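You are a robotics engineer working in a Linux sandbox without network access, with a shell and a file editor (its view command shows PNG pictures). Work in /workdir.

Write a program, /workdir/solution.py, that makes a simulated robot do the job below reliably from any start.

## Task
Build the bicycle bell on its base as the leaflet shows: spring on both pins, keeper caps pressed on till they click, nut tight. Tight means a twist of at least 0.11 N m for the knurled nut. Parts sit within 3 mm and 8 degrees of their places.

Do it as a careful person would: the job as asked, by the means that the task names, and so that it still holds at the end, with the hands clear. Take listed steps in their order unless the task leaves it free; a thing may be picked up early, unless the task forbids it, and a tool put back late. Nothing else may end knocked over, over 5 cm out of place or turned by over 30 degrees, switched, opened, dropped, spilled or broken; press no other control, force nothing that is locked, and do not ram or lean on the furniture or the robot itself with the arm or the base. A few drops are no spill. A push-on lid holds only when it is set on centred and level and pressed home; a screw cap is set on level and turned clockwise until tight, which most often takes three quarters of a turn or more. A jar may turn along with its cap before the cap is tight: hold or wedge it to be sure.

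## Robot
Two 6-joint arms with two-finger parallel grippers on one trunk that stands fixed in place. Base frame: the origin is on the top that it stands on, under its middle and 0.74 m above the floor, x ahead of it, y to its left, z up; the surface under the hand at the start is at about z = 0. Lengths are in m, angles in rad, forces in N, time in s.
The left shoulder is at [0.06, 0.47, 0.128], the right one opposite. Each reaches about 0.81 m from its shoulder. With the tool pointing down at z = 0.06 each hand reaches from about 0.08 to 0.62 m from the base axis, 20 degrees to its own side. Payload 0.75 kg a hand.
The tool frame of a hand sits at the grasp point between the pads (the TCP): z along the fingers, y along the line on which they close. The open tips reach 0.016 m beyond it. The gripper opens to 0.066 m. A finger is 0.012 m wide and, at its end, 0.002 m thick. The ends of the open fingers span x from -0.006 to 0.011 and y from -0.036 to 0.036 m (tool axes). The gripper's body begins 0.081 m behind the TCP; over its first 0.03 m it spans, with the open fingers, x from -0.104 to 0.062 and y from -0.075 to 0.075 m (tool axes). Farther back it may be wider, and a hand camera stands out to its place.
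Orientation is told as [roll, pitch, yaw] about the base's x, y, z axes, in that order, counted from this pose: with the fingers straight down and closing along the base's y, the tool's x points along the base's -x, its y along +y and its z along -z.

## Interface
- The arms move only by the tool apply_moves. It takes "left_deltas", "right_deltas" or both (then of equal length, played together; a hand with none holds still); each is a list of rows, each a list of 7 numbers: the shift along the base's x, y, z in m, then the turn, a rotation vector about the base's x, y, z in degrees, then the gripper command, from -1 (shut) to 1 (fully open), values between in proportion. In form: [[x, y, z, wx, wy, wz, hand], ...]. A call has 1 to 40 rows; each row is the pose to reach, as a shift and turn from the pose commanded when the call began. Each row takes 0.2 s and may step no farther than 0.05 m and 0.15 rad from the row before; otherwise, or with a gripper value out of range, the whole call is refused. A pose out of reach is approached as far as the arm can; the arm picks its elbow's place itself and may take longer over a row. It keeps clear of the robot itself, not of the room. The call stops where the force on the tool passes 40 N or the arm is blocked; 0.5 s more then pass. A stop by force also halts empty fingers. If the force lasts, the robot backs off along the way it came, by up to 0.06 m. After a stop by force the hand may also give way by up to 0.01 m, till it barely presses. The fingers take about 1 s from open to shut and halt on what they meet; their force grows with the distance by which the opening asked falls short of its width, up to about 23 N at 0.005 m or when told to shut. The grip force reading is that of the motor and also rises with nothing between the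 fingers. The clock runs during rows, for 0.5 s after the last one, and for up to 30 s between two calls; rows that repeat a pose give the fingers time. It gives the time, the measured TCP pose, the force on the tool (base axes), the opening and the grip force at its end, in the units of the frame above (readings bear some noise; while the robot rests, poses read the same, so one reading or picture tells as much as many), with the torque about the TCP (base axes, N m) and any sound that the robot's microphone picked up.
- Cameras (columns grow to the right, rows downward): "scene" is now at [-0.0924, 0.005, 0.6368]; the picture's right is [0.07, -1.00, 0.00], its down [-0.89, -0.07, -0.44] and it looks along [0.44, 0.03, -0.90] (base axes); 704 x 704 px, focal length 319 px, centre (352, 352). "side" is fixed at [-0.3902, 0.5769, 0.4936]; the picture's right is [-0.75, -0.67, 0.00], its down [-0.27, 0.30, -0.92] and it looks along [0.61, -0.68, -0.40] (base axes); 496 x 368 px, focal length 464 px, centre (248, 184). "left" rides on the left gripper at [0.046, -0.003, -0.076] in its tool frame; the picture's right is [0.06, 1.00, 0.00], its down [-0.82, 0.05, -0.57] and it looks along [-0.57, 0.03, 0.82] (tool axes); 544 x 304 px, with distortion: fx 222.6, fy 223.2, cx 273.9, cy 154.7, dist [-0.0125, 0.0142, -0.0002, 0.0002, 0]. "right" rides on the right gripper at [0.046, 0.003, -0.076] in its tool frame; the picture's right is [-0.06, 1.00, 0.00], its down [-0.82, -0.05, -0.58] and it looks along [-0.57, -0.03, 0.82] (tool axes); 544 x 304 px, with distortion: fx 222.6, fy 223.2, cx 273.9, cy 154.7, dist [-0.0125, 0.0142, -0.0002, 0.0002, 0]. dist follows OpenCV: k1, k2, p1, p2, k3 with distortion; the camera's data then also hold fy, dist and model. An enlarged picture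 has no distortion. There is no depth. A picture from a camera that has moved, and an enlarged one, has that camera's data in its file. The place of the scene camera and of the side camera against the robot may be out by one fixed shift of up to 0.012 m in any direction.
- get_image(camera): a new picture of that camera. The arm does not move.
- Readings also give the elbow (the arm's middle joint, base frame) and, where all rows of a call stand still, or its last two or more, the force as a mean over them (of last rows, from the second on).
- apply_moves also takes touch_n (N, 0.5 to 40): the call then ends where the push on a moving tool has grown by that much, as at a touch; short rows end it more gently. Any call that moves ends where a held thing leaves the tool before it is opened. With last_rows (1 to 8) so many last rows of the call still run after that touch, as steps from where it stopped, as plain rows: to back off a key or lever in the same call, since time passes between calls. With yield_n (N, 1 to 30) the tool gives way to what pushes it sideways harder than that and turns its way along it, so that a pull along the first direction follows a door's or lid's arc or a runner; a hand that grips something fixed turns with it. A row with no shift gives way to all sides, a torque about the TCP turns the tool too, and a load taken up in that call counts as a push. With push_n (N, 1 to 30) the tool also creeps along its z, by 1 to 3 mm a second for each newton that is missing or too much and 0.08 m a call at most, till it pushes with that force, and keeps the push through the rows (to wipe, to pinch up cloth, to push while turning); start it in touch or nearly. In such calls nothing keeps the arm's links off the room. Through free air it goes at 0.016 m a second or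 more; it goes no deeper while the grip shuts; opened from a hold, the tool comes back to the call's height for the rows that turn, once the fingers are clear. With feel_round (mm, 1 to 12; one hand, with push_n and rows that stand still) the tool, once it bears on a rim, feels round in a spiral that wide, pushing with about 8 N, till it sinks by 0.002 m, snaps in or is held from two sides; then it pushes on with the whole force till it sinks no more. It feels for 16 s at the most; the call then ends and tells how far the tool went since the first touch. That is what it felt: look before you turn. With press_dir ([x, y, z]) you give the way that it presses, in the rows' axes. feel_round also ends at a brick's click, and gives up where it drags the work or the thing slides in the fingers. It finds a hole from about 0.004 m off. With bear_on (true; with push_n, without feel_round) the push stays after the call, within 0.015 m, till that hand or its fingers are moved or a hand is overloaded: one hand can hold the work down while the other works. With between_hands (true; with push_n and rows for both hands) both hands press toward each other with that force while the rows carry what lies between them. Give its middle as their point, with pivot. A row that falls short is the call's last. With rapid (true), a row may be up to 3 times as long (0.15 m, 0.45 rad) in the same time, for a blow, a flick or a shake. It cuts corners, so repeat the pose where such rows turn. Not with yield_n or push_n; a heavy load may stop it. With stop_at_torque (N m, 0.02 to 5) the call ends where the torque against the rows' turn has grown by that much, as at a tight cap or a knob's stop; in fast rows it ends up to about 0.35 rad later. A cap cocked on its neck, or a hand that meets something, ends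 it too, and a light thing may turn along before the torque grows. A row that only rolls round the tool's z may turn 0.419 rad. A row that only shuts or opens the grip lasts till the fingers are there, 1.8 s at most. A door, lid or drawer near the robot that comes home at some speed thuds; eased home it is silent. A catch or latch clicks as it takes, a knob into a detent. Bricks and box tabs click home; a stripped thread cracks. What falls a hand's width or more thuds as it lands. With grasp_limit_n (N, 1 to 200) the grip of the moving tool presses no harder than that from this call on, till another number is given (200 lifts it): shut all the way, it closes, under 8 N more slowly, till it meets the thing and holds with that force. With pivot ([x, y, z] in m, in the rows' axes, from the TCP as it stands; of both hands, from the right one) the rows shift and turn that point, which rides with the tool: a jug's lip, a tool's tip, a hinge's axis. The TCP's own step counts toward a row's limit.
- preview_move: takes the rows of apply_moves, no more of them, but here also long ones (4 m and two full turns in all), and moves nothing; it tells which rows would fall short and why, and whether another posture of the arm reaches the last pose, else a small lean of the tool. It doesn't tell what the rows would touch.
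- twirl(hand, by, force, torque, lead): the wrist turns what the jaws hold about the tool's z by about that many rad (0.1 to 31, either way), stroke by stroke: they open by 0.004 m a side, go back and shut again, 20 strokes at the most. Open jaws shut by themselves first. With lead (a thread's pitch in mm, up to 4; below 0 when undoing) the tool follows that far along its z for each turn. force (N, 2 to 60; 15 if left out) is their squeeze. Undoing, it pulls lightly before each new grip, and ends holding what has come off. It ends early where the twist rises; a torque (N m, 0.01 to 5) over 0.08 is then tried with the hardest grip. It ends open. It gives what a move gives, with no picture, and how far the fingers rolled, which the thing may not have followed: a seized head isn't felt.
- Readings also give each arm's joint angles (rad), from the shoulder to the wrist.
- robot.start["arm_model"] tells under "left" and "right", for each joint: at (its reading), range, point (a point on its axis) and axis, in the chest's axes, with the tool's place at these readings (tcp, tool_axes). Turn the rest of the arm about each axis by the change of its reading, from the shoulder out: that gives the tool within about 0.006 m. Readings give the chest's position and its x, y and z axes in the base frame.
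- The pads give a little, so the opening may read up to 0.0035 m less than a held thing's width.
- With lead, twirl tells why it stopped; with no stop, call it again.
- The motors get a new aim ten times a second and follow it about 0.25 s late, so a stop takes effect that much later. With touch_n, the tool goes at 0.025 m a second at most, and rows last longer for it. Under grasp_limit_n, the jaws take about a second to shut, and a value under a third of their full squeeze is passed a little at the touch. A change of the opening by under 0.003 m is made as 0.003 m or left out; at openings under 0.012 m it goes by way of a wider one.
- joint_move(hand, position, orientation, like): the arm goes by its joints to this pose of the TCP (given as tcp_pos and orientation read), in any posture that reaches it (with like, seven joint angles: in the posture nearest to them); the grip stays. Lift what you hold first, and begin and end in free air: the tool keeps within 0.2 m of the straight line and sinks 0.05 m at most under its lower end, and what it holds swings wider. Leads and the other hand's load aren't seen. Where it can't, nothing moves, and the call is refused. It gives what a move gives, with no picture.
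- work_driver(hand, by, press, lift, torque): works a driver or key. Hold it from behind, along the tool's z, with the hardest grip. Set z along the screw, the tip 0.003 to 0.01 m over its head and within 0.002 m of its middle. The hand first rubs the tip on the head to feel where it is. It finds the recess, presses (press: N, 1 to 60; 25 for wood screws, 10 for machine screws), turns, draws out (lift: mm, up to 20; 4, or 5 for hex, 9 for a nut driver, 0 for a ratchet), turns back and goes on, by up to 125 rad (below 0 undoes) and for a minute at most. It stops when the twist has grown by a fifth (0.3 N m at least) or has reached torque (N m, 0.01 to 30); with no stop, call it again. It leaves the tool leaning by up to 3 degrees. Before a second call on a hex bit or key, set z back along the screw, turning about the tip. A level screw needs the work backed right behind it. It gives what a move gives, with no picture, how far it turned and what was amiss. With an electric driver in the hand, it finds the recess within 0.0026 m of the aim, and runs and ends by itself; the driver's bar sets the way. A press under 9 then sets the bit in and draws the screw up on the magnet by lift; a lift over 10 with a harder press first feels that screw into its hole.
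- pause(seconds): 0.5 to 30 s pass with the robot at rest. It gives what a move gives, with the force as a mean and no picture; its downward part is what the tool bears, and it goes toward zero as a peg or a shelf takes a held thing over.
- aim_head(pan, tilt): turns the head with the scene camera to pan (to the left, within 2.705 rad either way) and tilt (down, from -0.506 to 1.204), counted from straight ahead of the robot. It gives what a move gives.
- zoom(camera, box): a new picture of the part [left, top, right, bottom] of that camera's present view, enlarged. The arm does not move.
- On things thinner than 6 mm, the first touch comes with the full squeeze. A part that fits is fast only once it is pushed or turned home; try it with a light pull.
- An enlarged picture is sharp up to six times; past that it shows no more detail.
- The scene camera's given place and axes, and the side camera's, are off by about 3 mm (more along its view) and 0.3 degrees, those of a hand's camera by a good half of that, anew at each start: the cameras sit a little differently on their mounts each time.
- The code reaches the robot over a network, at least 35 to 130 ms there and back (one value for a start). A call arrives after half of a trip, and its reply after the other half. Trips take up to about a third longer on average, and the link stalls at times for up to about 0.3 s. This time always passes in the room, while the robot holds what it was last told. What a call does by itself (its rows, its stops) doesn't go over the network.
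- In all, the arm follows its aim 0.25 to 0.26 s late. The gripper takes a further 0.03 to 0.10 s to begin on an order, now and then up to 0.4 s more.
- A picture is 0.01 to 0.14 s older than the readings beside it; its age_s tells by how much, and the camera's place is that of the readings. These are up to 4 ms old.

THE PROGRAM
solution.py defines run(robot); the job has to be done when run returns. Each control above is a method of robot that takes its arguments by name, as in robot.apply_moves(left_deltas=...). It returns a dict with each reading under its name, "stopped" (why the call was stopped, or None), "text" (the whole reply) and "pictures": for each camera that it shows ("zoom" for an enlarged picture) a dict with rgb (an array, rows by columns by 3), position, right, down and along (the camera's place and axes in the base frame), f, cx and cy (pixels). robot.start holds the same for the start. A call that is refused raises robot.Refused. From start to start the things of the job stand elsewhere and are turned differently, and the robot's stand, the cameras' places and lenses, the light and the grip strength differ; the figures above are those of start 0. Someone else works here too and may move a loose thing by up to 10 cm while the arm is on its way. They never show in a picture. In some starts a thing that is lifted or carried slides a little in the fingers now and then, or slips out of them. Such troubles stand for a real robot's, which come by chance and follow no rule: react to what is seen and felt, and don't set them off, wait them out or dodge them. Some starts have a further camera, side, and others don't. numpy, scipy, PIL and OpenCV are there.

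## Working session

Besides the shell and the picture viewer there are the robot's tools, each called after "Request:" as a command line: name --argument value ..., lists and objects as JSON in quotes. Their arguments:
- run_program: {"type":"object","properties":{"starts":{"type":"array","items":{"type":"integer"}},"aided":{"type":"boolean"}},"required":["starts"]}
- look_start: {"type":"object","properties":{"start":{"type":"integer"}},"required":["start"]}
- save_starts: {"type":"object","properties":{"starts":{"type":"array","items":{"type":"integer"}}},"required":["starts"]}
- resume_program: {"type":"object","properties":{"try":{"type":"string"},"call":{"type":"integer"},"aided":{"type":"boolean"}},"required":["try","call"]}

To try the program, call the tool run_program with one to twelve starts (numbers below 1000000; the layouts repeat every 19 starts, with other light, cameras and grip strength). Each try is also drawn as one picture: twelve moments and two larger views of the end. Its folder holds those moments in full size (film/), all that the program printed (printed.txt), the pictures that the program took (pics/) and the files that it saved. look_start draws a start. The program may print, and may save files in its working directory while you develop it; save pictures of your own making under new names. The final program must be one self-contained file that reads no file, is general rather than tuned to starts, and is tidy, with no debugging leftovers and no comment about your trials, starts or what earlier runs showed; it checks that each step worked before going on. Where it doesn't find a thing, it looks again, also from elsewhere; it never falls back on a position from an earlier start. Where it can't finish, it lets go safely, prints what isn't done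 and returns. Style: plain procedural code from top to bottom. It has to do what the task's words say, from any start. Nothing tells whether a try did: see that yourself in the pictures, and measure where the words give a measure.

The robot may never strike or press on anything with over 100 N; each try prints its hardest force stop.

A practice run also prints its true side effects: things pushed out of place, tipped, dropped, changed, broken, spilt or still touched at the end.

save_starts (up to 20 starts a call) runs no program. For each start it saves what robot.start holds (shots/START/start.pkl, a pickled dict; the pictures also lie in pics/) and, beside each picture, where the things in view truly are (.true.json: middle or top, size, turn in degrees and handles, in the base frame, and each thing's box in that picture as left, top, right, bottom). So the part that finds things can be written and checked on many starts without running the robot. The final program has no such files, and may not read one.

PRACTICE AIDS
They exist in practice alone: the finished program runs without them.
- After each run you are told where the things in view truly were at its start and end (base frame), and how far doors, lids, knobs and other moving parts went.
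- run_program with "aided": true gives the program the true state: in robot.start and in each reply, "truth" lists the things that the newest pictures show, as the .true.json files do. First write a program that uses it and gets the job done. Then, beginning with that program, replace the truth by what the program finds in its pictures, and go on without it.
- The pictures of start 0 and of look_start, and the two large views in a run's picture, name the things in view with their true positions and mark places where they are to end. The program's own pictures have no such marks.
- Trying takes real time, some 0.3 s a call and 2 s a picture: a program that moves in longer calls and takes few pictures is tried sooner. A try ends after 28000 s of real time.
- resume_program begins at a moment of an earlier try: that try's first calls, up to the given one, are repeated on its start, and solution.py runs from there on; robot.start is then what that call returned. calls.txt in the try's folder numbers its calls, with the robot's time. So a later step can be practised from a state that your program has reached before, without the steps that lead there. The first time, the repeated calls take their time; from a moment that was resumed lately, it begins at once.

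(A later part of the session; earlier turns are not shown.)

```bash
cd /workdir; cp solution.py dev/chaos_stub.py; python dev/build.py solution.py; wc solution.py; cp solution.py dev/safety_034.py; cat src/00_head.py src/10_geom.py
```

```text
unused top: set()
shadow in add_prism {'corner'}
shadow in outlines {'low', 'high'}
shadow in edge_peaks {'slide'}
shadow in sink {'askew', 'play'}
shadow in rise {'moved', 'play'}
shadow in zoom_on {'low', 'high'}
shadow in lying_poses {'roll'}
shadow in reach_cost {'rise'}
shadow in plan_seat {'seat', 'rise'}
shadow in plan_direct {'grips'}
shadow in sight_surroundings {'twist'}
shadow in sight_bell {'seat'}
lines 2472 long 24
  2472  15647 121193 solution.py
import itertools
import math

import cv2
import numpy as np
from scipy.spatial import ConvexHull
from scipy.spatial.transform import Rotation

MM = 0.001



class Mishap(Exception):
    """A step did not work."""


def require(condition, complaint):
    if not condition:
        raise Mishap(complaint)

# ---------------------------------------------------------------- poses

def turn(vector):
    """Rotation matrix of a rotation vector."""
    return cv2.Rodrigues(np.asarray(vector, float))[0]


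def turn_of(matrix):
    """Rotation vector of a rotation matrix."""
    return Rotation.from_matrix(matrix[:3, :3]).as_rotvec()


def pose(position=(0, 0, 0), rotation=None):
    result = np.eye(4)
    result[:3, 3] = position
    if rotation is not None:
        result[:3, :3] = rotation
    return result


def spun(x=0.0, y=0.0, z=0.0):
    """Pose that only turns, by a rotation vector in degrees."""
    return pose(rotation=turn(np.radians([x, y, z])))


def inverse(frame):
    return pose(-frame[:3, :3].T @ frame[:3, 3], frame[:3, :3].T)


def carry(frame, points):
    return np.asarray(points) @ frame[:3, :3].T + frame[:3, 3]


def shifted(frame, shift):
    return pose(frame[:3, 3] + shift, frame[:3, :3])


def nudged(frame, step):
    """The frame shifted and turned about its own origin, in the outer axes."""
    return pose(frame[:3, 3] + step[:3], turn(step[3:]) @ frame[:3, :3])


def gap(start, end):
    """The step with which nudged() takes start to end."""
    return np.r_[end[:3, 3] - start[:3, 3], turn_of(end[:3, :3] @ start[:3, :3].T)]


def norm(vector):
    return float(np.linalg.norm(vector))


def unit(vectors):
    return vectors / (np.linalg.norm(vectors, axis=-1, keepdims=True) + 1e-12)


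def lean_of(frame):
    """Angle in degrees between the frame's z and straight up."""
    return math.degrees(math.acos(np.clip(frame[2, 2], -1, 1)))


def yaw_of(frame):
    return math.degrees(math.atan2(frame[1, 0] - frame[0, 1], frame[0, 0] + frame[1, 1]))


def wrapped(angle, period=360.0):
    return (angle + period / 2) % period - period / 2


# ---------------------------------------------------------------- shapes
# A shape holds points on its sharp edges (with tangents), cones and smooth hulls whose
# outlines depend on the view, and convex solids for hiding and collision. Sizes are given in mm.

def new_shape(step=0.6):
    return dict(step=step, points=[], tangents=[], probes=[], cones=[], hulls=[], solids=[])


def add_edge(shape, points, tangents, probes):
    shape["points"].append(points * MM)
    shape["tangents"].append(unit(tangents))
    shape["probes"].append(probes * MM)


def add_solid(shape, corners):
    corners = np.asarray(corners, float) * MM
    hull, middle = ConvexHull(corners), corners.mean(0)
    radius = np.linalg.norm(corners - middle, axis=1).max()
    spacing = np.clip(radius / 10, 1.2 * MM, 10 * MM)
    skin = np.concatenate([np.linspace(corners[a], corners[b], int(norm(corners[a] - corners[b]) / spacing) + 2)
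                           for face in hull.simplices for a, b in zip(face, np.roll(face, 1))])
    skin = skin[np.unique(np.round(skin / spacing), axis=0, return_index=True)[1]]
    shape["solids"].append(dict(planes=np.unique(hull.equations.round(7), axis=0), corners=corners, skin=skin,
                                middle=middle, radius=radius))


def round_points(x, y, radius, z, count, start=0.0, end=360.0):
    angles = np.radians(start + (end - start) * (np.arange(count) + 0.5) / count)
    return np.c_[x + radius * np.cos(angles), y + radius * np.sin(angles), np.full(count, z)]


def add_circle(shape, x, y, radius, z, side=0, start=0.0, end=360.0):
    """A round edge; side is +1 for an upper edge, -1 for a lower one and 0 for a bore's mouth."""
    count = max(12, int(math.radians(end - start) * round(radius) / shape["step"]))
    points = round_points(x, y, radius, z, count, start, end)
    outward = unit(points - [x, y, z])
    probes = points + 0.2 * (outward - [0, 0, side]) if side else points + [0, 0, 1e3]
    add_edge(shape, points, np.cross([0, 0, 1], outward), probes)


def add_line(shape, start, end, probe=(0, 0, 1e3)):
    start, end = np.asarray(start, float), np.asarray(end, float)
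    count = max(1, int(round(norm(end - start)) / shape["step"]))
    points = start + (end - start) * ((np.arange(count) + 0.5) / count)[:, None]
    add_edge(shape, points, np.tile(end - start, (count, 1)), points + probe)


def add_lathe(shape, x, y, profile):
    """A turned body; the profile lists (radius, height) from the bottom up."""
    for index, (radius, z) in enumerate(profile):
        rises = index + 1 < len(profile) and profile[index + 1][1] > z
        add_circle(shape, x, y, radius, z, -1 if rises else 1)
        if rises:
            upper, top = profile[index + 1]
            shape["cones"].append((np.eye(3), *np.array([x, y, radius, z, upper, top]) * MM))
            add_solid(shape, np.r_[round_points(x, y, radius, z, 16), round_points(x, y, upper, top, 16)])


def add_tube(shape, radius, start, end, z):
    """A cylinder that lies along x."""
    axes = np.array([[0, 1, 0], [0, 0, 1], [1, 0, 0]], float)
    shape["cones"].append((axes, *np.array([0, z, radius, start, radius, end]) * MM))
    add_solid(shape, np.r_[round_points(0, z, radius, start, 12), round_points(0, z, radius, end, 12)] @ axes)


def add_prism(shape, outline, bottom, top, solid=True, posts=True):
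    """An upright prism over a counter-clockwise outline."""
    outline = np.asarray(outline, float)
    for here, there in zip(outline, np.roll(outline, -1, 0)):
        outward = 0.2 * unit(np.array([there[1] - here[1], here[0] - there[0]]))
        add_line(shape, [*here, top], [*there, top], [*outward, -0.2])
        add_line(shape, [*here, bottom], [*there, bottom], [*outward, 0.2])
        if posts:
            add_line(shape, [*here, bottom], [*here, top], [*outward, 0])
    if solid:
        add_solid(shape, [[*corner, z] for corner in outline for z in (bottom, top)])


def add_smooth(shape, profile):
    """A smooth convex turned body, of which only the outline shows."""
    shape["hulls"].append(np.concatenate([round_points(0, 0, r, z, 120) for r, z in profile]) * MM)
    add_solid(shape, np.concatenate([round_points(0, 0, r - 0.2, z, 16) for r, z in profile[::2]]))


def bar(angle, near, far, half, half_far=None):
    """Outline of a bar that points away from the origin at an angle in degrees."""
    half_far = half if half_far is None else half_far
    corners = np.array([[near, -half], [far, -half_far], [far, half_far], [near, half]])
    return corners @ spun(z=angle)[:2, :2].T


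def box(left, right, front, back):
    return [[left, front], [right, front], [right, back], [left, back]]


TEETH = (np.arange(22) + 0.5) * 360 / 22


def teeth(root, tip):
    """Outline of the gear."""
    angles = np.radians(TEETH[:, None] + [-7.2, -1.5, 1.5, 7.2]).ravel()
    return np.tile([root, tip, tip, root], len(TEETH))[:, None] * np.c_[np.cos(angles), np.sin(angles)]


def depth_in(solid, points):
    """How deep each point lies in the solid; negative outside."""
    return -(points @ solid["planes"][:, :3].T + solid["planes"][:, 3]).max(1)


def finish(shape):
    """Joins the edge lists and drops the edges that a neighbouring solid makes flush."""
    points, tangents, probes = (np.concatenate(shape[key]) for key in ("points", "tangents", "probes"))
    keep = np.ones(len(points), bool)
    for solid in shape["solids"]:
        keep &= depth_in(solid, probes) < 0
    shape.update(points=points[keep], tangents=tangents[keep], probes=None)
    return shape


def hidden(shape, frame, eye, points, slack=0.0):
    """Which of the points the shape at this frame hides from the eye."""
    local = inverse(frame)
    eye, points = carry(local, eye), carry(local, points)
    rays = unit(eye - points)
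    points = points + 0.3 * MM * rays
    result = np.zeros(len(points), bool)
    for solid in shape["solids"]:
        apart = np.linalg.norm(np.cross(solid["middle"] - points, rays), axis=1)
        near = np.flatnonzero((apart < solid["radius"] + slack) & ~result)
        if len(near):
            normals = solid["planes"][:, :3].T
            outside = points[near] @ normals + solid["planes"][:, 3] + 0.04 * MM - slack
            rates = rays[near] @ normals
            reach = -outside / np.where(np.abs(rates) < 1e-9, 1e-9, rates)
            enters = np.where(rates < -1e-9, reach, 0).max(1).clip(0)
            leaves = np.where(rates >= -1e-9, reach, np.inf).min(1)
            result[near] = enters < leaves
    return result


def outlines(shape, eye):
    """Points and tangents of all edges and outlines for an eye in the shape's own frame."""
    points, tangents = [shape["points"]], [shape["tangents"]]
    for axes, x, y, r0, z0, r1, z1 in shape["cones"]:
        ex, ey, ez = axes @ eye
        cosine = (r0 + (r1 - r0) * (ez - z0) / (z1 - z0)) / max(math.hypot(ex - x, ey - y), 1e-9)
        if abs(cosine) < 0.98:
            count = max(1, int(round((z1 - z0) / MM) / shape["step"]))
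            for sign in (-1, 1):
                angle = math.atan2(ey - y, ex - x) + sign * math.acos(cosine)
                c, s = math.cos(angle), math.sin(angle)
                low, high = np.array([[x + r0 * c, y + r0 * s, z0], [x + r1 * c, y + r1 * s, z1]]) @ axes
                points.append(low + (high - low) * ((np.arange(count) + 0.5) / count)[:, None])
                tangents.append(np.tile(unit(high - low), (count, 1)))
    for cloud in shape["hulls"]:
        along = unit(cloud.mean(0) - eye)
        first = unit(np.cross(along, [0.31, 0.95, 0.02]))
        angles = np.linspace(0, 2 * np.pi, 120, endpoint=False)[:, None]
        ways = np.cos(angles) * first + np.sin(angles) * np.cross(along, first)
        flat = (cloud - eye) / ((cloud - eye) @ along)[:, None]
        points.append(cloud[(flat @ ways.T).argmax(0)])
        tangents.append(np.cross(along, ways))
    return np.concatenate(points), np.concatenate(tangents)
```

Request:
run_program --starts '[46,57,40,41,44,51]'

```text
start 46: the program ran to its end; ended at 2542 s after 1758 calls; force stops 0; side effects: none; picture: runs/034_start46/film.png
truly, at the start (base frame, m): thumb lever middle [0.206, -0.214, 0.032], turned 86.0 degrees; return spring middle [0.205, -0.117, 0.025], turned 86.0 degrees; step gear middle [0.293, -0.227, 0.027], turned 86.0 degrees; bell rotor middle [0.312, -0.09, 0.027], turned 136.0 degrees; striker ring middle [0.239, 0.114, 0.025], turned 75.0 degrees; striker ring middle [0.253, 0.167, 0.025], turned 75.0 degrees; bell dome middle [0.343, 0.182, 0.018], turned -159.0 degrees; keeper cap middle [0.266, 0.215, 0.024], turned 75.0 degrees; keeper cap middle [0.278, 0.259, 0.024], turned 75.0 degrees; knurled nut middle [0.066, -0.037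, 0.007], turned -174.0 degrees; gear board middle [0.247, -0.169, 0.016], turned 86.0 degrees; dome board middle [0.204, 0.196, 0.013], turned 75.0 degrees
truly, at the end (base frame, m): thumb lever middle [0.139, -0.07, 0.087], turned 89.0 degrees; return spring middle [0.149, -0.039, 0.081], turned 86.0 degrees; step gear middle [0.11, -0.04, 0.082], turned 90.0 degrees; bell rotor middle [0.13, -0.04, 0.091], turned -92.0 degrees; bell dome middle [0.131, -0.04, 0.106], turned -95.0 degrees; keeper cap middle [0.131, -0.019, 0.1], turned 44.0 degrees; keeper cap middle [0.129, -0.061, 0.1], turned -178.0 degrees; knurled nut middle [0.066, -0.037, 0.007], turned -174.0 degrees; gear board middle [0.248, -0.169, 0.016], turned 87.0 degrees; dome board middle [0.204, 0.196, 0.013], turned 75.0 degrees
Trouble with the nut: the fingers did not get down to it
Trouble with the nut: the fingers did not get down to it
Trouble with the nut: the fingers did not get down to it
Trouble with the nut: the fingers did not get down to it
Trouble with the nut: no hand can take it
Trouble with the nut: it was not at its place
Trouble with the nut: the fingers did not get down to it
Trouble with the nut: the fingers did not get down to it
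Trouble with the nut: the fingers did not get down to it
Trouble with the nut: no hand can take it
Trouble with the nut: what was taken for it is something else
Trouble with the nut: it was not found
Trouble with the nut: the fingers did not get down to it
Trouble with the nut: the fingers did not get down to it
Trouble with the nut: the fingers did not get down to it
Trouble with the nut: the fingers did not get down to it
Trouble with the nut: no hand can take it
Trouble with the nut: what was taken for it is something else
Trouble with the nut: it was not found
Trouble with the nut: the fingers did not get down to it
Trouble with the nut: the fingers did not get down to it
Trouble with the nut: the fingers did not get down to it
Trouble with the nut: the fingers did not get down to it
Trouble with the nut: no hand can take it
Trouble with the nut: what was taken for it is something else
Trouble with the nut: it was not found
Trouble with the nut: the fingers did not get down to it
Trouble with the nut: the fingers did not get down to it
Not done: nut

start 57: the program ran to its end; ended at 1114 s after 1101 calls; force stops 0; side effects: none; picture: runs/034_start57/film.png
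truly, at the start (base frame, m): thumb lever middle [0.169, 0.236, 0.032], turned -110.0 degrees; return spring middle [0.142, 0.142, 0.025], turned -110.0 degrees; step gear middle [0.088, 0.273, 0.027], turned -110.0 degrees; bell rotor middle [0.1, -0.017, 0.013], turned -52.0 degrees; striker ring middle [0.156, -0.121, 0.025], turned -83.0 degrees; striker ring middle [0.162, -0.176, 0.025], turned -83.0 degrees; bell dome middle [0.323, 0.123, 0.018], turned -9.0 degrees; keeper cap middle [0.168, -0.226, 0.024], turned -83.0 degrees; keeper cap middle [0.174, -0.27, 0.024], turned -83.0 degrees; knurled nut middle [0.376, -0.183, 0.007], turned 66.0 degrees; leaflet middle [0.525, -0.019, 0.133], turned -83.0 degrees; dome board middle [0.219, -0.184, 0.013], turned -83.0 degrees; gear board middle [0.117, 0.204, 0.016], turned -110.0 degrees
truly, at the end (base frame, m): thumb lever middle [0.212, 0.121, 0.087], turned -96.0 degrees; return spring middle [0.201, 0.09, 0.081], turned -93.0 degrees; step gear middle [0.24, 0.09, 0.082], turned -90.0 degrees; bell rotor middle [0.22, 0.09, 0.091], turned -92.0 degrees; striker ring middle [0.22, 0.069, 0.093], turned 69.0 degrees; bell dome middle [0.22, 0.091, 0.106], turned 117.0 degrees; knurled nut middle [0.22, 0.09, 0.13], turned -54.0 degrees; dome board middle [0.219, -0.184, 0.013], turned -83.0 degrees; gear board middle [0.117, 0.203, 0.016], turned -110.0 degrees; stock pack middle [0.622, -0.47, 0.03], turned -98.0 degrees
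Trouble with the spring: stopped in row 18 (left hand): the held thing left the tool; the commanded pose is now the measured one
Trouble with the dome: stopped in row 9 (left hand): the held thing left the tool; the commanded pose is now the measured one
The bell is built.

start 40: the program ran to its end; ended at 1146 s after 1035 calls; force stops 0; side effects: none; picture: runs/034_start40/film.png
truly, at the start (base frame, m): thumb lever middle [0.385, 0.35, 0.032], turned -116.0 degrees; return spring middle [0.348, 0.259, 0.025], turned -116.0 degrees; step gear middle [0.309, 0.395, 0.027], turned -116.0 degrees; bell rotor middle [0.313, 0.199, 0.014], turned -132.0 degrees; striker ring middle [0.292, -0.083, 0.025], turned -89.0 degrees; striker ring middle [0.293, -0.138, 0.025], turned -89.0 degrees; bell dome middle [0.332, -0.322, 0.018], turned 95.0 degrees; keeper cap middle [0.294, -0.188, 0.024], turned -89.0 degrees; keeper cap middle [0.295, -0.233, 0.024], turned -89.0 degrees; knurled nut middle [0.236, -0.016, 0.007], turned -32.0 degrees; dome board middle [0.349, -0.153, 0.013], turned -89.0 degrees; gear board middle [0.33, 0.324, 0.016], turned -116.0 degrees; leaflet middle [0.592, 0.075, 0.133], turned -89.0 degrees
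truly, at the end (base frame, m): thumb lever middle [0.312, 0.121, 0.087], turned -94.0 degrees; return spring middle [0.301, 0.09, 0.081], turned -95.0 degrees; step gear middle [0.341, 0.09, 0.082], turned -74.0 degrees; bell rotor middle [0.32, 0.09, 0.091], turned -90.0 degrees; striker ring middle [0.32, 0.069, 0.093], turned -157.0 degrees; striker ring middle [0.32, 0.111, 0.093], turned 134.0 degrees; bell dome middle [0.32, 0.09, 0.106], turned -57.0 degrees; keeper cap middle [0.32, 0.069, 0.1], turned 100.0 degrees; knurled nut middle [0.32, 0.09, 0.13], turned 54.0 degrees; gear board middle [0.33, 0.324, 0.016], turned -116.0 degrees; dome board middle [0.35, -0.151, 0.013], turned -89.0 degrees
Trouble with the first cap: stopped in row 20 (right hand): the held thing left the tool; the commanded pose is now the measured one
The bell is built.

start 41: the program ran to its end; ended at 3874 s after 2197 calls; force stops 0; side effects: none; picture: runs/034_start41/film.png
truly, at the start (base frame, m): thumb lever middle [0.198, 0.261, 0.032], turned -63.0 degrees; return spring middle [0.249, 0.177, 0.025], turned -63.0 degrees; step gear middle [0.117, 0.227, 0.027], turned -63.0 degrees; bell rotor middle [0.311, -0.015, 0.013], turned 2.0 degrees; striker ring middle [0.137, -0.156, 0.025], turned -94.0 degrees; striker ring middle [0.133, -0.211, 0.025], turned -94.0 degrees; bell dome middle [0.301, -0.341, 0.025], turned -130.0 degrees; keeper cap middle [0.129, -0.26, 0.024], turned -94.0 degrees; keeper cap middle [0.126, -0.305, 0.024], turned -94.0 degrees; knurled nut middle [0.073, -0.033, 0.007], turned 12.0 degrees; leaflet middle [0.494, 0.0, 0.133], turned -78.0 degrees; dome board middle [0.187, -0.23, 0.013], turned -94.0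 degrees; gear board middle [0.186, 0.201, 0.016], turned -63.0 degrees; stock pack middle [0.572, -0.52, 0.03], turned -98.0 degrees
truly, at the end (base frame, m): thumb lever middle [0.16, 0.069, 0.087], turned -82.0 degrees; step gear middle [0.191, 0.04, 0.082], turned -74.0 degrees; bell rotor middle [0.17, 0.04, 0.091], turned -91.0 degrees; striker ring middle [0.17, 0.062, 0.093], turned 114.0 degrees; striker ring middle [0.17, 0.02, 0.093], turned -70.0 degrees; bell dome middle [0.17, 0.041, 0.106], turned 173.0 degrees; keeper cap middle [0.17, 0.061, 0.1], turned 152.0 degrees; keeper cap middle [0.169, 0.019, 0.1], turned -38.0 degrees; knurled nut middle [0.17, 0.04, 0.135], turned -116.0 degrees; dome board middle [0.187, -0.23, 0.013], turned -94.0 degrees; gear board middle [0.186, 0.201, 0.016], turned -63.0 degrees; stock pack middle [0.572, -0.52, 0.03], turned -98.0 degrees
Trouble with the nut: stopped in row 2 (left hand): the held thing left the tool; the commanded pose is now the measured one
Trouble with the nut: what was taken for it is something else
Trouble with the nut: what was taken for it is something else
Trouble with the nut: what was taken for it is something else
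Trouble with the nut: what was taken for it is something else
Trouble with the nut: what was taken for it is something else
Trouble with the nut: it was not found
Trouble with the nut: what was taken for it is something else
Trouble with the nut: it was not found
Trouble with the nut: what was taken for it is something else
Trouble with the nut: it was not found
Trouble with the nut: it was not at its place
Trouble with the nut: the fingers missed it
Trouble with the nut: the fingers missed it
Trouble with the nut: it was not at its place
Trouble with the nut: no hand can take it
Trouble with the nut: it was not at its place
Trouble with the nut: it was not at its place
Trouble with the nut: what was taken for it is something else
Trouble with the nut: it was not found
Trouble with the nut: what was taken for it is something else
Trouble with the nut: it was not found
Trouble with the nut: it was not at its place
Not done: nut

start 44: the program ran to its end; ended at 987 s after 1007 calls; force stops 0; side effects: none; picture: runs/034_start44/film.png
truly, at the start (base frame, m): thumb lever middle [0.273, 0.304, 0.032], turned -57.0 degrees; return spring middle [0.332, 0.227, 0.025], turned -57.0 degrees; step gear middle [0.195, 0.262, 0.027], turned -57.0 degrees; bell rotor middle [0.256, 0.119, 0.027], turned -111.0 degrees; striker ring middle [0.197, -0.189, 0.025], turned -78.0 degrees; striker ring middle [0.209, -0.242, 0.025], turned -78.0 degrees; bell dome middle [0.411, -0.034, 0.018], turned 180.0 degrees; keeper cap middle [0.22, -0.291, 0.024], turned -78.0 degrees; keeper cap middle [0.229, -0.335, 0.024], turned -78.0 degrees; knurled nut middle [0.144, 0.004, 0.007], turned 24.0 degrees; dome board middle [0.266, -0.245, 0.013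], turned -78.0 degrees; gear board middle [0.267, 0.244, 0.016], turned -57.0 degrees; leaflet middle [0.592, 0.067, 0.133], turned -85.0 degrees
truly, at the end (base frame, m): thumb lever middle [0.261, 0.071, 0.087], turned -90.0 degrees; return spring middle [0.251, 0.039, 0.081], turned -94.0 degrees; step gear middle [0.29, 0.04, 0.082], turned -89.0 degrees; bell rotor middle [0.27, 0.04, 0.091], turned -90.0 degrees; striker ring middle [0.27, 0.018, 0.093], turned 155.0 degrees; bell dome middle [0.27, 0.04, 0.106], turned -180.0 degrees; knurled nut middle [0.27, 0.04, 0.13], turned 75.0 degrees; dome board middle [0.266, -0.245, 0.013], turned -78.0 degrees; gear board middle [0.268, 0.243, 0.016], turned -57.0 degrees
The bell is built.

start 51: the program ran to its end; ended at 990 s after 964 calls; force stops 0; side effects: none; picture: runs/034_start51/film.png
truly, at the start (base frame, m): thumb lever middle [0.291, 0.326, 0.032], turned -73.0 degrees; return spring middle [0.326, 0.235, 0.025], turned -73.0 degrees; step gear middle [0.204, 0.307, 0.027], turned -73.0 degrees; bell rotor middle [0.312, 0.038, 0.013], turned 13.0 degrees; striker ring middle [0.172, -0.151, 0.025], turned -106.0 degrees; striker ring middle [0.157, -0.204, 0.025], turned -106.0 degrees; bell dome middle [0.085, -0.141, 0.018], turned -3.0 degrees; keeper cap middle [0.143, -0.252, 0.024], turned -106.0 degrees; keeper cap middle [0.131, -0.295, 0.024], turned -106.0 degrees; knurled nut middle [0.348, -0.022, 0.007], turned 128.0 degrees; gear board middle [0.268, 0.269, 0.016], turned -73.0 degrees; dome board middle [0.206, -0.233, 0.013], turned -106.0 degrees; leaflet middle [0.558, 0.01, 0.133], turned -105.0 degrees
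truly, at the end (base frame, m): thumb lever middle [0.211, 0.071, 0.087], turned -89.0 degrees; return spring middle [0.201, 0.039, 0.081], turned -94.0 degrees; bell rotor middle [0.22, 0.04, 0.091], turned 87.0 degrees; striker ring middle [0.22, 0.018, 0.093], turned -69.0 degrees; striker ring middle [0.221, 0.06, 0.093], turned 86.0 degrees; bell dome middle [0.22, 0.039, 0.106], turned 134.0 degrees; keeper cap middle [0.219, 0.019, 0.1], turned -53.0 degrees; keeper cap middle [0.221, 0.06, 0.1], turned 85.0 degrees; knurled nut middle [0.22, 0.04, 0.13], turned -19.0 degrees; gear board middle [0.268, 0.269, 0.016], turned -73.0 degrees; dome board middle [0.206, -0.233, 0.013], turned -106.0 degrees; stock pack middle [0.622, -0.52, 0.03], turned -98.0 degrees
The bell is built.
```

```bash
cd /workdir; cat src/80_act.py
```

```text
# ---------------------------------------------------------------- looking with the hands

GOOD_MATCH = 0.28


def spread_in(frame, origin, sigmas):
    """Covariance of a pose at origin, from spreads in mm and degrees along and about the axes of a frame."""
    axes = frame[:3, :3]
    mix = np.block([[axes, np.cross(axes.T, origin - frame[:3, 3]).T], [np.zeros((3, 3)), axes]])
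    return mix @ np.diag(np.r_[np.array(sigmas[:3]) * MM, np.radians(sigmas[3:])] ** 2) @ mix.T


def hand_covers(world, hand, *apart_from):
    """What may hide something at the bell from a hand's camera, apart from the base itself."""
    others = [part for part in world["parts"] if not any(part is other for other in apart_from)]
    covers = [finger_cover(hand)] + [(part["shape"], part["frame"], 0.4 * MM) for part in others if part["built"]]
    return covers + [(part["shape"], grip_frame(hand) @ hand["hold"], MM) for part in others if part is hand["held"]]


def sight_fingers(world, hand):
    """Finds where the fingertips lie before the hand's camera."""
    frame, shape = grip_frame(hand), fingers_shape(hand["opening"])
    view = zoom_on(world, hand["name"], carry(frame, shape["points"]), 8 * MM)
    seen, match, _ = locate(shape, [frame], [view], spread(3, 3, 0.2, 0.2), 6 * MM)
    trace_view('fingers', view, [(shape, seen)])
    trace('fingers', match, carry(inverse(true_tool(hand)), seen[:3, 3]) * 1e3)
    if match > GOOD_MATCH:
        hand["tips"] = carry(inverse(true_tool(hand)), seen[:3, 3])
    return match > GOOD_MATCH


def sight_fixed(world, hand, shape, frame, covariance, reach, but=None):
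    """Fits something whose frame is known in a hand's camera, and mends the hand's pose by it."""
    view, covers = zoom_on(world, hand["name"], carry(frame, shape["points"]), reach), hand_covers(world, hand, but)
    deeper = unit(frame[:3, 3] - view["frame"][:3, 3]) * math.sqrt(covariance[2, 2])
    guesses = [shifted(frame, share * deeper) for share in (0, 0.9, -0.9, 1.8, -1.8)]
    seen, match, _ = locate(shape, guesses, [view], covariance, reach, covers, 8)
    trace_view('fixed', view, [(shape, seen)], covers)
    trace('  fixed', match, gap(frame, seen) * DEG, hand['offset'] * 1e3, np.degrees(turn_of(hand['lean'])))
    if match > 0.22:
        correct(hand, seen, frame)
        hand["at_bell"] = hand["lean"], hand["offset"]
    return match > 0.22


def sight_surroundings(world, hand, view):
    """Mends a hand's pose by all that is known and shows in its whole picture. Tells whether that was enough."""
    eye, covers = view["frame"], hand_covers(world, hand)
    loose = [(part["shape"], part["frame"]) for part in world["parts"] if part["pegged"] and part["frame"] is not None]
    fixed = [(shape, frame) for shape, frame in world["fixed"][1:] if shape is not world["leaflet"]]
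    scene = dict(pieces=[(shape, inverse(eye) @ frame) for shape, frame in fixed[:1] + loose + fixed[1:]])
    starts = [(0.5, eye)]
    for guess in (eye @ spun(z=twist) for twist in (0, 3, -3)):
        for score, shift in slide(scene, guess, view, 36, covers, 2):
            starts.append((score * (1 - (norm(shift) / 70) ** 2), guess @ pose(rotation=turn(np.array([-shift[1], shift[0], 0]) / view["f"]))))
    covariance = spread_in(true_tool(hand), eye[:3, 3], (5, 5, 5, 3, 3, 3))
    fits = [refine(scene, start, [view], eye, covariance, covers, (6.0, 3.0, 1.5, 1.0))
            for _, start in sorted(starts, key=lambda item: -item[0])[:4]]
    seen, match, _ = max(fits, key=lambda fit: fit[1])
    count = len(seen_edges(scene, seen, view, covers)[0])
    trace_view('around', view, [(scene, seen)], covers[:1])
    trace('  around', match, count, gap(eye, seen) * DEG)
    if match < 0.33 or count < 150:
        return False
    correct(hand, seen, eye)
    view["frame"] = eye @ inverse(seen) @ eye
    return True


def sight_bell(world, hand, rough):
    """Mends a hand's pose by the bell's base or, once that is covered, by the dome."""
    dome = part_of(world, "dome")
    if dome["built"]:
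        seat = seat_of(world, dome)
        require(sight_fixed(world, hand, dome["shape"], seat, spread(8, 5, 0.05, 0.05), 0.015 if rough else 4 * MM, dome), "the dome was not seen")
        sight_fixed(world, hand, world["crown"], seat, spread(0.7, 0.2, 0.05, 0.05), 1.5 * MM, dome)
        return
    if rough:
        require(sight_fixed(world, hand, world["stand"], world["bell"], spread(12, 9, 3, 3), 0.03), "the stand was not seen")
    require(sight_fixed(world, hand, world["dish"], world["bell"], spread(2, 2, 1, 1), 3 * MM), "the base was not seen")


def close_up(world, hand, part, reach):
    return zoom_on(world, hand["name"], carry(part["frame"], part["corners"]), reach + 3 * MM)


def fit_part(view, part, covariance, reach, covers, turns=(np.eye(4),), depths=(0,)):
    """Fits a part near its known frame. Gives the frame and the match.

    The search starts from each of the turns, and from each of the depths, which are shares of its distance."""
    about, away = pose(part["middle"]), carry(part["frame"], part["middle"]) - view["frame"][:3, 3]
    guesses = [shifted(part["frame"], depth * away) @ about @ turned @ inverse(about) for turned in turns for depth in depths]
    seen, match, _ = locate(part["shape"], guesses, [view], covariance, reach, covers)
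    trace_view(part['kind'], view, [(part["shape"], seen)], covers)
    trace('  part', part['name'], match, gap(part['frame'], seen) * DEG)
    return seen, match


def swings(part, most):
    """The yaws from which to search for a part that may have turned by so many degrees."""
    most = min(most, 5) if part["kind"] == "gear" else most if part["period"] else 0
    return sorted(np.linspace(-most, most, 2 * round(most / 5) + 1), key=abs)


def grips(hand, part):
    return part["width"] - 3.8 * MM < hand["opening"] < part["width"] + 1.5 * MM


def sight_held(world, hand):
    """Measures how the part lies between the fingers; it may have slid or twisted there."""
    part, frame = hand["held"], grip_frame(hand)
    part["frame"] = frame @ hand["hold"]
    require(grips(hand, part), "it has left the fingers")
    covers = [finger_cover(hand), (world["post"], world["bell"], 0.5 * MM)]
    covariance = spread_in(frame, part["frame"][:3, 3], (1.5, 0.6, 1.0, 1.5, 2.5, 4))
    seen, match = fit_part(close_up(world, hand, part, 3 * MM), part, covariance, 3 * MM, covers)
    if match < max(0.4, 0.8 * hand["match"]):
        axes = part["frame"][:3, :3].T @ frame[:3, :3]
        turns = [spun(*pitch * axes[:, 1]) @ spun(z=yaw) for pitch in sorted(range(-40, 41, 10), key=abs)
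                 for yaw in swings(part, 12)]
        wider = fit_part(close_up(world, hand, part, 8 * MM), part, 9 * covariance, 8 * MM, covers, turns)
        seen, match = wider if wider[1] > 1.15 * match else (seen, match)
    hand["unseen"] = 0 if match > GOOD_MATCH else hand["unseen"] + 1
    require(hand["unseen"] < 3, "it was not seen in the fingers")
    if match > GOOD_MATCH:
        part["frame"], hand["hold"], hand["match"] = seen, inverse(frame) @ seen, max(match, 0.9 * hand["match"])


def sight_built(world, hand, part, swing, loose=False):
    """Measures a part on the bell that may have swung by so many degrees or, if loose, be off its seat."""
    riders = [other for other in world["parts"] if other["host"] is part and other["built"] and part["kind"] == "rotor"]
    place = seat_of(world, part)[:3, 3] + UP * part["drop"] * (part["kind"] == "nut") / 2
    model = dict(part, frame=pose(place, turn(UP * math.radians(yaw_of(part["frame"])))))
    if part["kind"] == "spring":
        model["frame"], swing = seat_of(world, part), 0
    if riders:
        model["shape"] = rotor_shape(*([other["seat"][0] for other in riders if other["kind"] == kind] for kind in ("ring", "cap")))
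    covers = hand_covers(world, hand, part, *riders, part["kind"] == "spring" and part["host"]) + [(world["post"], world["bell"], 0)]
    turns = [spun(z=yaw) for yaw in swings(part, swing)]
    view = close_up(world, hand, model, 4 * MM if loose else 1.5 * MM)
    seen, match = fit_part(view, model, spread(0.7, 0.7, 1.0, 4 if swing else 1), 1.4 * MM, covers, turns)
    if loose:
        turns = [spun(z=yaw) for yaw in (0, 7, -7)] if part["kind"] == "spring" else turns
        free = fit_part(view, model, spread(2, 2, 2, 4), 4 * MM, covers, turns, (0, -0.02, 0.02, -0.04))
        seen, match = free if free[1] > (1.0 if part["kind"] == "nut" else 1.15) * match else (seen, match)
    # Depth is the least sure, and only the spring can lie a little lower than its seat.
    ray, sunk = seen[:3, 3] - view["frame"][:3, 3], (seat_of(world, part) - seen)[2, 3]
    if 0 < sunk < 6 * MM and part["kind"] != "spring":
        seen = shifted(seen, ray * sunk / ray[2])
    if match > GOOD_MATCH:
        part["frame"] = seen
        for rider in riders:
            rider["frame"] = seat_of(world, rider)
    return match > GOOD_MATCH


def follow_part(world, hand, part, reach):
    """Fits a part that is to be taken in a hand's camera. What it seems shifted by is put down to the hand."""
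    covers = hand_covers(world, hand, part) + [(world["post" if part["frame"][2, 3] > 0.07 else "stand"], world["bell"], MM)]
    turns = [spun(z=yaw) for yaw in swings(part, 6 if reach > 5 * MM else 0)]
    depths = (0, -0.04, 0.04) if reach > 3 * MM else (0,)
    rolls = part["kind"] == "spring" and not part["pegged"]
    covariance = spread(reach / MM, min(reach / MM, 4), 8 if rolls else 1, 3)
    seen, match = fit_part(close_up(world, hand, part, reach), part, covariance, reach, covers, turns, depths)
    # At the first look, a part's peg may be taken for the part.
    found = match > (0.22 if reach < 5 * MM else 0.36 if part["pegged"] else GOOD_MATCH)
    if found:
        shift = carry(part["frame"], part["middle"]) - carry(seen, part["middle"])
        hand["offset"], part["frame"] = hand["offset"] + shift, shifted(seen, shift)
    return found


# ---------------------------------------------------------------- taking and placing

def bring(world, hand, frame):
    """Parks the other hand, and takes this one to a frame in free air."""
    for other in world["hands"].values():
        if other is not hand:
            park(obstacles(standing(world)), other)
    travel(obstacles(standing(world)), hand, frame)


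def look_from(world, hands, point, distance, side=None):
    """Brings one of the hands to where it sees a point. Gives that hand and its whole picture, or None."""
    lookout = plan_lookout(world, hands, point, distance, side)
    if lookout is None:
        return None
    hand, frame = lookout
    trust_bell(hand)
    set_opening(hand, FULL_OPENING)
    bring(world, hand, frame)
    view = zoom_on(world, hand["name"])
    view["placed"] = sight_surroundings(world, hand, view)
    learn_table(world, view)
    return hand, view


def pick(world, part, plan):
    """Takes a part and lifts it. One that is not seen gets a second look before it counts as lost."""
    hand, grip, back = plan["hand"], plan["grip"], plan["back"]
    set_opening(hand, plan["opening"], grasp_limit_n=200)
    bring(world, hand, shifted(part["frame"] @ grip, (plan["distance"] + 0.02) * back))
    if not part["pegged"]:
        sight_surroundings(world, hand, zoom_on(world, hand["name"]))
    part["failed"].append((hand["name"], part["frame"] @ grip))
    part["sure"] = False
    for reach, height, last in ((0.015, plan["distance"] - 0.01, 5 * MM), (4 * MM, 0.012, 3 * MM), (2 * MM, 0.0, 2 * MM)):
        if not follow_part(world, hand, part, reach) and height > 0:
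            part["frame"] = None if len(part["failed"]) % 2 == 0 else part["frame"]
            raise Mishap("it was not at its place")
        goal = shifted(part["frame"] @ grip, height * back)
        sink(hand, goal, back=back, last=last)
        short = (grip_frame(hand) - goal)[:3, 3] @ back
        require(short < 4.5 * MM, "the fingers did not get down to it")
    if short < -1.5 * MM:
        rise(hand, 8 * MM, back)
        short = sink(hand, shifted(goal, MM * back), back=back, last=1.5 * MM)
        require(short < 3.5 * MM, "the fingers did not get down to it")
    set_opening(hand, 0.0, grasp_limit_n=part["squeeze"])
    trace('  shut', hand['opening'] * 1e3, short * 1e3, gap(part['frame'] @ grip, grip_frame(hand))[:3] * 1e3)
    require(grips(hand, part), "the fingers missed it")
    hand.update(held=part, hold=inverse(grip_frame(hand)) @ part["frame"], match=0.0, unseen=1)
    part["pegged"] = False
    sight_held(world, hand)
    rise(hand, plan["distance"], back)
    sight_held(world, hand)
    part["failed"].pop()


def let_go(world, hand, distance, share=1.0):
    """Opens as wide as there is room for, and draws back."""
    part, frame = hand["held"], grip_frame(hand)
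    part["frame"] = frame @ hand["hold"]
    blocks = obstacles(standing(world))
    roomy = clearance(blocks, shifted(frame, 3 * MM * UP), wide_opening(part))[0] > 2.5 * MM
    hand["held"] = None
    set_opening(hand, wide_opening(part) if roomy else release_opening(part), grasp_limit_n=200)
    trace('  open', roomy, gap(frame, grip_frame(hand))[:3] * 1e3)
    rise(hand, distance, share=share)


def put_down(world, hand):
    """Sets the held part down at a free place."""
    part, blocks = hand["held"], obstacles(standing(world))
    trust_bell(hand)
    place = plan_place(blocks, free_spots(world, blocks, part), hand, part, inverse(hand["hold"]))[1]
    require(place is not None, "there is no place to put it down")
    frame = place @ inverse(hand["hold"])
    trace('  put down', place[:3, 3] * 1e3, lean_of(place))
    bring(world, hand, shifted(frame, HOVER * UP))
    sink(hand, shifted(frame, 0.011 * UP), last=4 * MM)
    short = sink(hand, shifted(frame, -0.012 * UP), guided=True)
    trace('  short', short * 1e3)
    hand["offset"] = hand["offset"] + (0.012 - short) * UP
    let_go(world, hand, HOVER, 0.5)
    part["sure"] = False


def shove(world, part, hand, frame, shift):
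    """Pushes a part along the table with the shut fingertips."""
    back = -frame[:3, 2]
    trust_bell(hand)
    set_opening(hand, 0.0, grasp_limit_n=200)
    bring(world, hand, shifted(frame, 2 * HOVER * back))
    sight_surroundings(world, hand, zoom_on(world, hand["name"]))
    for reach, height, last in ((0.015, 0.02, 4 * MM), (4 * MM, 0.0, 2 * MM)):
        follow_part(world, hand, part, reach)
        require(sink(hand, shifted(frame, height * back), back=back, last=last) < 4 * MM, "the fingers did not get behind it")
    short = sink(hand, shifted(frame, shift), back=-unit(shift), last=5 * MM)
    part["frame"], part["pegged"] = shifted(part["frame"], unit(shift) * max(0, norm(shift) - short - 6 * MM)), False
    rise(hand, 2 * HOVER, back)


def aim(world, hand, height):
    """The grip frame at which the held part is so far above its seat."""
    return shifted(seat_of(world, hand["held"]) @ hand["turn"] @ inverse(hand["hold"]), height * UP)


def lower(world, hand, height, **options):
    return sink(hand, aim(world, hand, height), hand["hold"][:3, 3], **options)


def rehearse(world, part, plan):
    """Looks at the bell from where the hand will hold the dome, which then hides it."""
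    hand, frame = plan["hand"], seat_of(world, part) @ plan["seat_turn"] @ plan["grip"]
    trust_bell(hand)
    set_opening(hand, FULL_OPENING)
    bring(world, hand, shifted(frame, hover_over(world, part) * UP))
    sight_bell(world, hand, True)
    sink(hand, shifted(frame, (part["entry"] + 3 * MM) * UP), last=5 * MM)
    sight_bell(world, hand, False)


def line_up(world, hand):
    """Lowers the held part in stages till its bore meets the pin. Before each, it is measured against its seat."""
    part = hand["held"]
    entry = SHOULDER_HEIGHT if part["kind"] == "rotor" else part["entry"]
    stages = (part["entry"] + 0.02, 5 * MM), (entry + 9 * MM, 3 * MM), (entry - MM, 2 * MM)
    for index, (height, last) in enumerate(stages):
        sight_held(world, hand)
        if part["kind"] != "dome":
            sight_bell(world, hand, index == 0)
        if part["host"] and part["kind"] != "nut" and index < 2:
            sight_built(world, hand, part["host"], 0 if index else 10)
        trace('  at', gap(aim(world, hand, 0), grip_frame(hand)) * DEG)
        lower(world, hand, height, last=last, waits=5 * (index == 2))


def send_home(world, hand):
    """Takes the part from the top of its pin down to its seat. Tells whether it got there."""
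    part = hand["held"]
    short = lower(world, hand, part["drop"], last=2.5 * MM, guided=True, stray=3.3 * MM)
    trace('  short', short * 1e3)
    if part["kind"] not in ("spring", "cap", "nut") or hand["clicked"] or short == math.inf:
        return short < part["slack"] or hand["clicked"]
    # These enter by so little, or slip past their pins so easily, that only the camera can tell.
    sight_held(world, hand)
    sight_bell(world, hand, False)
    if part["kind"] == "spring":
        miss = off_seat(world, part)
        aside, above = np.linalg.norm(miss[:, :2], axis=1).max(), miss[:, 2].max() - part["entry"]
        return (aside < 2 * MM and above < 0) or (aside < MM and above < 1.8 * MM)
    miss = part["frame"][:3, 3] - seat_of(world, part)[:3, 3]
    trace('  entered', miss * 1e3)
    return hand["clicked"] or miss[2] < (part["entry"] + part["drop"]) / 2 or (part["kind"] == "nut" and norm(miss[:2]) < 0.8 * MM)


def askew(world, part):
    """By how many degrees a part is turned from its seat."""
    return wrapped(yaw_of(part["frame"]) - yaw_of(seat_of(world, part)), part["period"]) if part["period"] else 0


def off_seat(world, part):
    """How far a part's bore, or each of the spring's eyes, is from where it is to end."""
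    ends = np.array([[-SPRING_EYE, 0, 0], [SPRING_EYE, 0, 0]] if part["kind"] == "spring" else [[0, 0, 0]]) * MM
    miss = np.array([min(carry(part["frame"], ends) - end, key=norm) for end in carry(seat_of(world, part), ends)])
    trace('  off', part['name'], miss.ravel() * 1e3, askew(world, part), lean_of(part['frame']))
    return miss


def sits(world, part):
    """Whether a part, as last measured, is on its pin or pins and down on its seat."""
    miss = off_seat(world, part)
    farthest, highest = (3.5 * MM, part["entry"] + MM) if part["kind"] == "nut" else (2.2 * MM, 2.5 * MM)
    return np.linalg.norm(miss[:, :2], axis=1).max() < farthest and -2.5 * MM < miss[:, 2].min() and miss[:, 2].max() < highest


def seen_seated(world, hand, part):
    """Whether the hand's camera shows a part at its place; None if it does not show it at all."""
    if part["kind"] != "dome":
        sight_bell(world, hand, True)
    if part["host"] and part["kind"] != "nut":
        sight_built(world, hand, part["host"], 25 if part["kind"] == "cap" else 10)
    return sits(world, part) if sight_built(world, hand, part, 15, True) else None


def check_seated(world, hand, part):
    """Makes sure that a part which was just let go sits at its place, if need be by a second look from elsewhere."""
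    part["built"] = True
    verdict = seen_seated(world, hand, part)
    trace_truth(world, part)
    if not verdict and look_from(world, [hand], seat_of(world, part)[:3, 3], 0.075, -grip_frame(hand)[:3, 0]):
        verdict = seen_seated(world, hand, part)
    part["built"] = bool(verdict) or part["fast"]
    if verdict is None and not part["built"]:
        part["frame"] = None
    require(part["built"], "it does not sit at its place")


def seat(world, hand):
    """Puts the held part on its seat, lets go of it and checks it."""
    part, hand["clicked"] = hand["held"], False
    trust_bell(hand)
    bring(world, hand, aim(world, hand, hover_over(world, part) + 5 * MM))
    for tries_left in (4, 3, 2, 1, 0):
        line_up(world, hand)
        home = send_home(world, hand)
        trace('  seated', home, gap(aim(world, hand, 0), grip_frame(hand)) * DEG)
        if home:
            break
        require(tries_left, "it does not go onto its pin")
        rise(hand, 0.03, share=0.5)
    part["fast"] = hand["clicked"] and part["kind"] == "cap"
    let_go(world, hand, hover_over(world, part))
    check_seated(world, hand, part)


# ---------------------------------------------------------------- making fast

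ROLL_AXIS = np.array([-4.0, 0, 0]) * MM  # in the grip frame
STROKE = 5.4
TIGHT = 0.18


def press_on(world, cap):
    """Presses a cap till it clicks, with the shut fingertips, which cannot slide along it."""
    plan = plan_press(world, cap)
    require(plan, "no hand can press it")
    hand, frame = plan
    hand["clicked"] = False
    trust_bell(hand)
    set_opening(hand, 0.0)
    bring(world, hand, shifted(frame, (HOVER + 5 * MM) * UP))
    sight_bell(world, hand, True)
    sink(hand, shifted(frame, 0.012 * UP), last=4 * MM)
    require(follow_part(world, hand, cap, 4 * MM), "it was not seen under the fingers")
    trace_checkpoint(world, 'press')
    sink(hand, shifted(frame, MM * UP))
    press(hand, 34)
    cap["fast"] = hand["clicked"]
    rise(hand, HOVER)
    set_opening(hand, 0.04)
    check_seated(world, hand, cap)
    require(cap["fast"], "it did not click")


def turn_straight(world, part):
    """Turns a seated part about its pin till it points as the leaflet shows."""
    for _ in range(3):
        trace('  askew', askew(world, part))
        plan = plan_turning(world, part) if abs(askew(world, part)) > 3.5 else None
        if plan is None:
            return
        hand, frame = plan["hand"], part["frame"] @ plan["grip"]
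        trust_bell(hand)
        set_opening(hand, wide_opening(part))
        bring(world, hand, shifted(frame, (HOVER + 0.015) * UP))
        for height, last in ((0.015, 4 * MM), (0.0, 2 * MM)):
            sight_bell(world, hand, height > 0)
            sight_built(world, hand, part, 5)
            require(sink(hand, shifted(part["frame"] @ plan["grip"], height * UP), last=last) < 4 * MM, "the fingers did not get down to it")
        set_opening(hand, 0.0)
        about, angle = pose(part["frame"][:3, 3]), -askew(world, part)
        swing = about @ spun(z=angle) @ inverse(about)
        send(hand, [nudged(hand["command"], gap(true_tool(hand), swing @ true_tool(hand)) * share) for share in (0.5, 1, 1)])
        part["frame"] = swing @ part["frame"]
        set_opening(hand, wide_opening(part))
        rise(hand, HOVER + 0.015)
        sight_bell(world, hand, True)
        sight_built(world, hand, part, 15)
        trace_truth(world, part)


def twist(hand):
    """The torque with which the hand's roll is resisted."""
    return -hand["read"][:3, 2] @ hand["reply"][hand["name"] + "_ft_torque"]


def straddle(world, hand, nut):
    """Brings the open fingers around the nut, with the wrist's axis on the post, unless they are there."""
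    def goal(height):
        heading = math.radians(yaw_of(grip_frame(hand) @ pose(rotation=DOWN)))
        return pose(seat_of(world, nut)[:3, 3] + height * UP, turn(UP * heading) @ DOWN) @ pose(-ROLL_AXIS)

    sight_bell(world, hand, True)
    miss = gap(goal(0), grip_frame(hand))
    trace('  straddle', miss * DEG)
    if norm(miss[:2]) > 3 * MM or not 1.2 * MM < miss[2] < 7 * MM:
        if miss[2] < 0.02:
            rise(hand, 0.022)
        sink(hand, goal(0.016), ROLL_AXIS, last=4 * MM)
        sight_bell(world, hand, False)
        require(sink(hand, goal(5 * MM), ROLL_AXIS) < 3 * MM, "the fingers did not get down to it")


def tighten(hand):
    """Turns on in small steps till the twist is well over what is asked. Tells whether it came to that."""
    for _ in range(8):
        roll(hand, 0.045)
        trace('   twist', twist(hand))
        if twist(hand) > TIGHT:
            return True
        if hand["sense"] * arm_angles(hand, hand["read"])[5] > 2.88:
            break
    return False


def screw_on(world, nut):
    """Turns the nut down stroke by stroke, and tight."""
    hand, frame = plan_screwing(world, nut)
    trust_bell(hand)
    set_opening(hand, 0.03)
    bring(world, hand, frame)
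    by_joints(hand, hand["command"], angles_now(hand, hand["command"]))
    for _ in range(14):
        roll(hand, -STROKE / 2 - hand["sense"] * arm_angles(hand, hand["command"])[5])
        straddle(world, hand, nut)
        set_opening(hand, 0.0)
        tight = grips(hand, nut) and not roll(hand, STROKE, stop_at_torque=0.08) and tighten(hand)
        set_opening(hand, 0.03)
        if tight or not sight_built(world, hand, nut, 0, True):
            break
    rise(hand, HOVER)
    check_seated(world, hand, nut)
    nut["fast"] = tight and nut["frame"][2, 3] < seat_of(world, nut)[2, 3] + 2.5 * MM
    require(nut["fast"], "it did not come tight")
```

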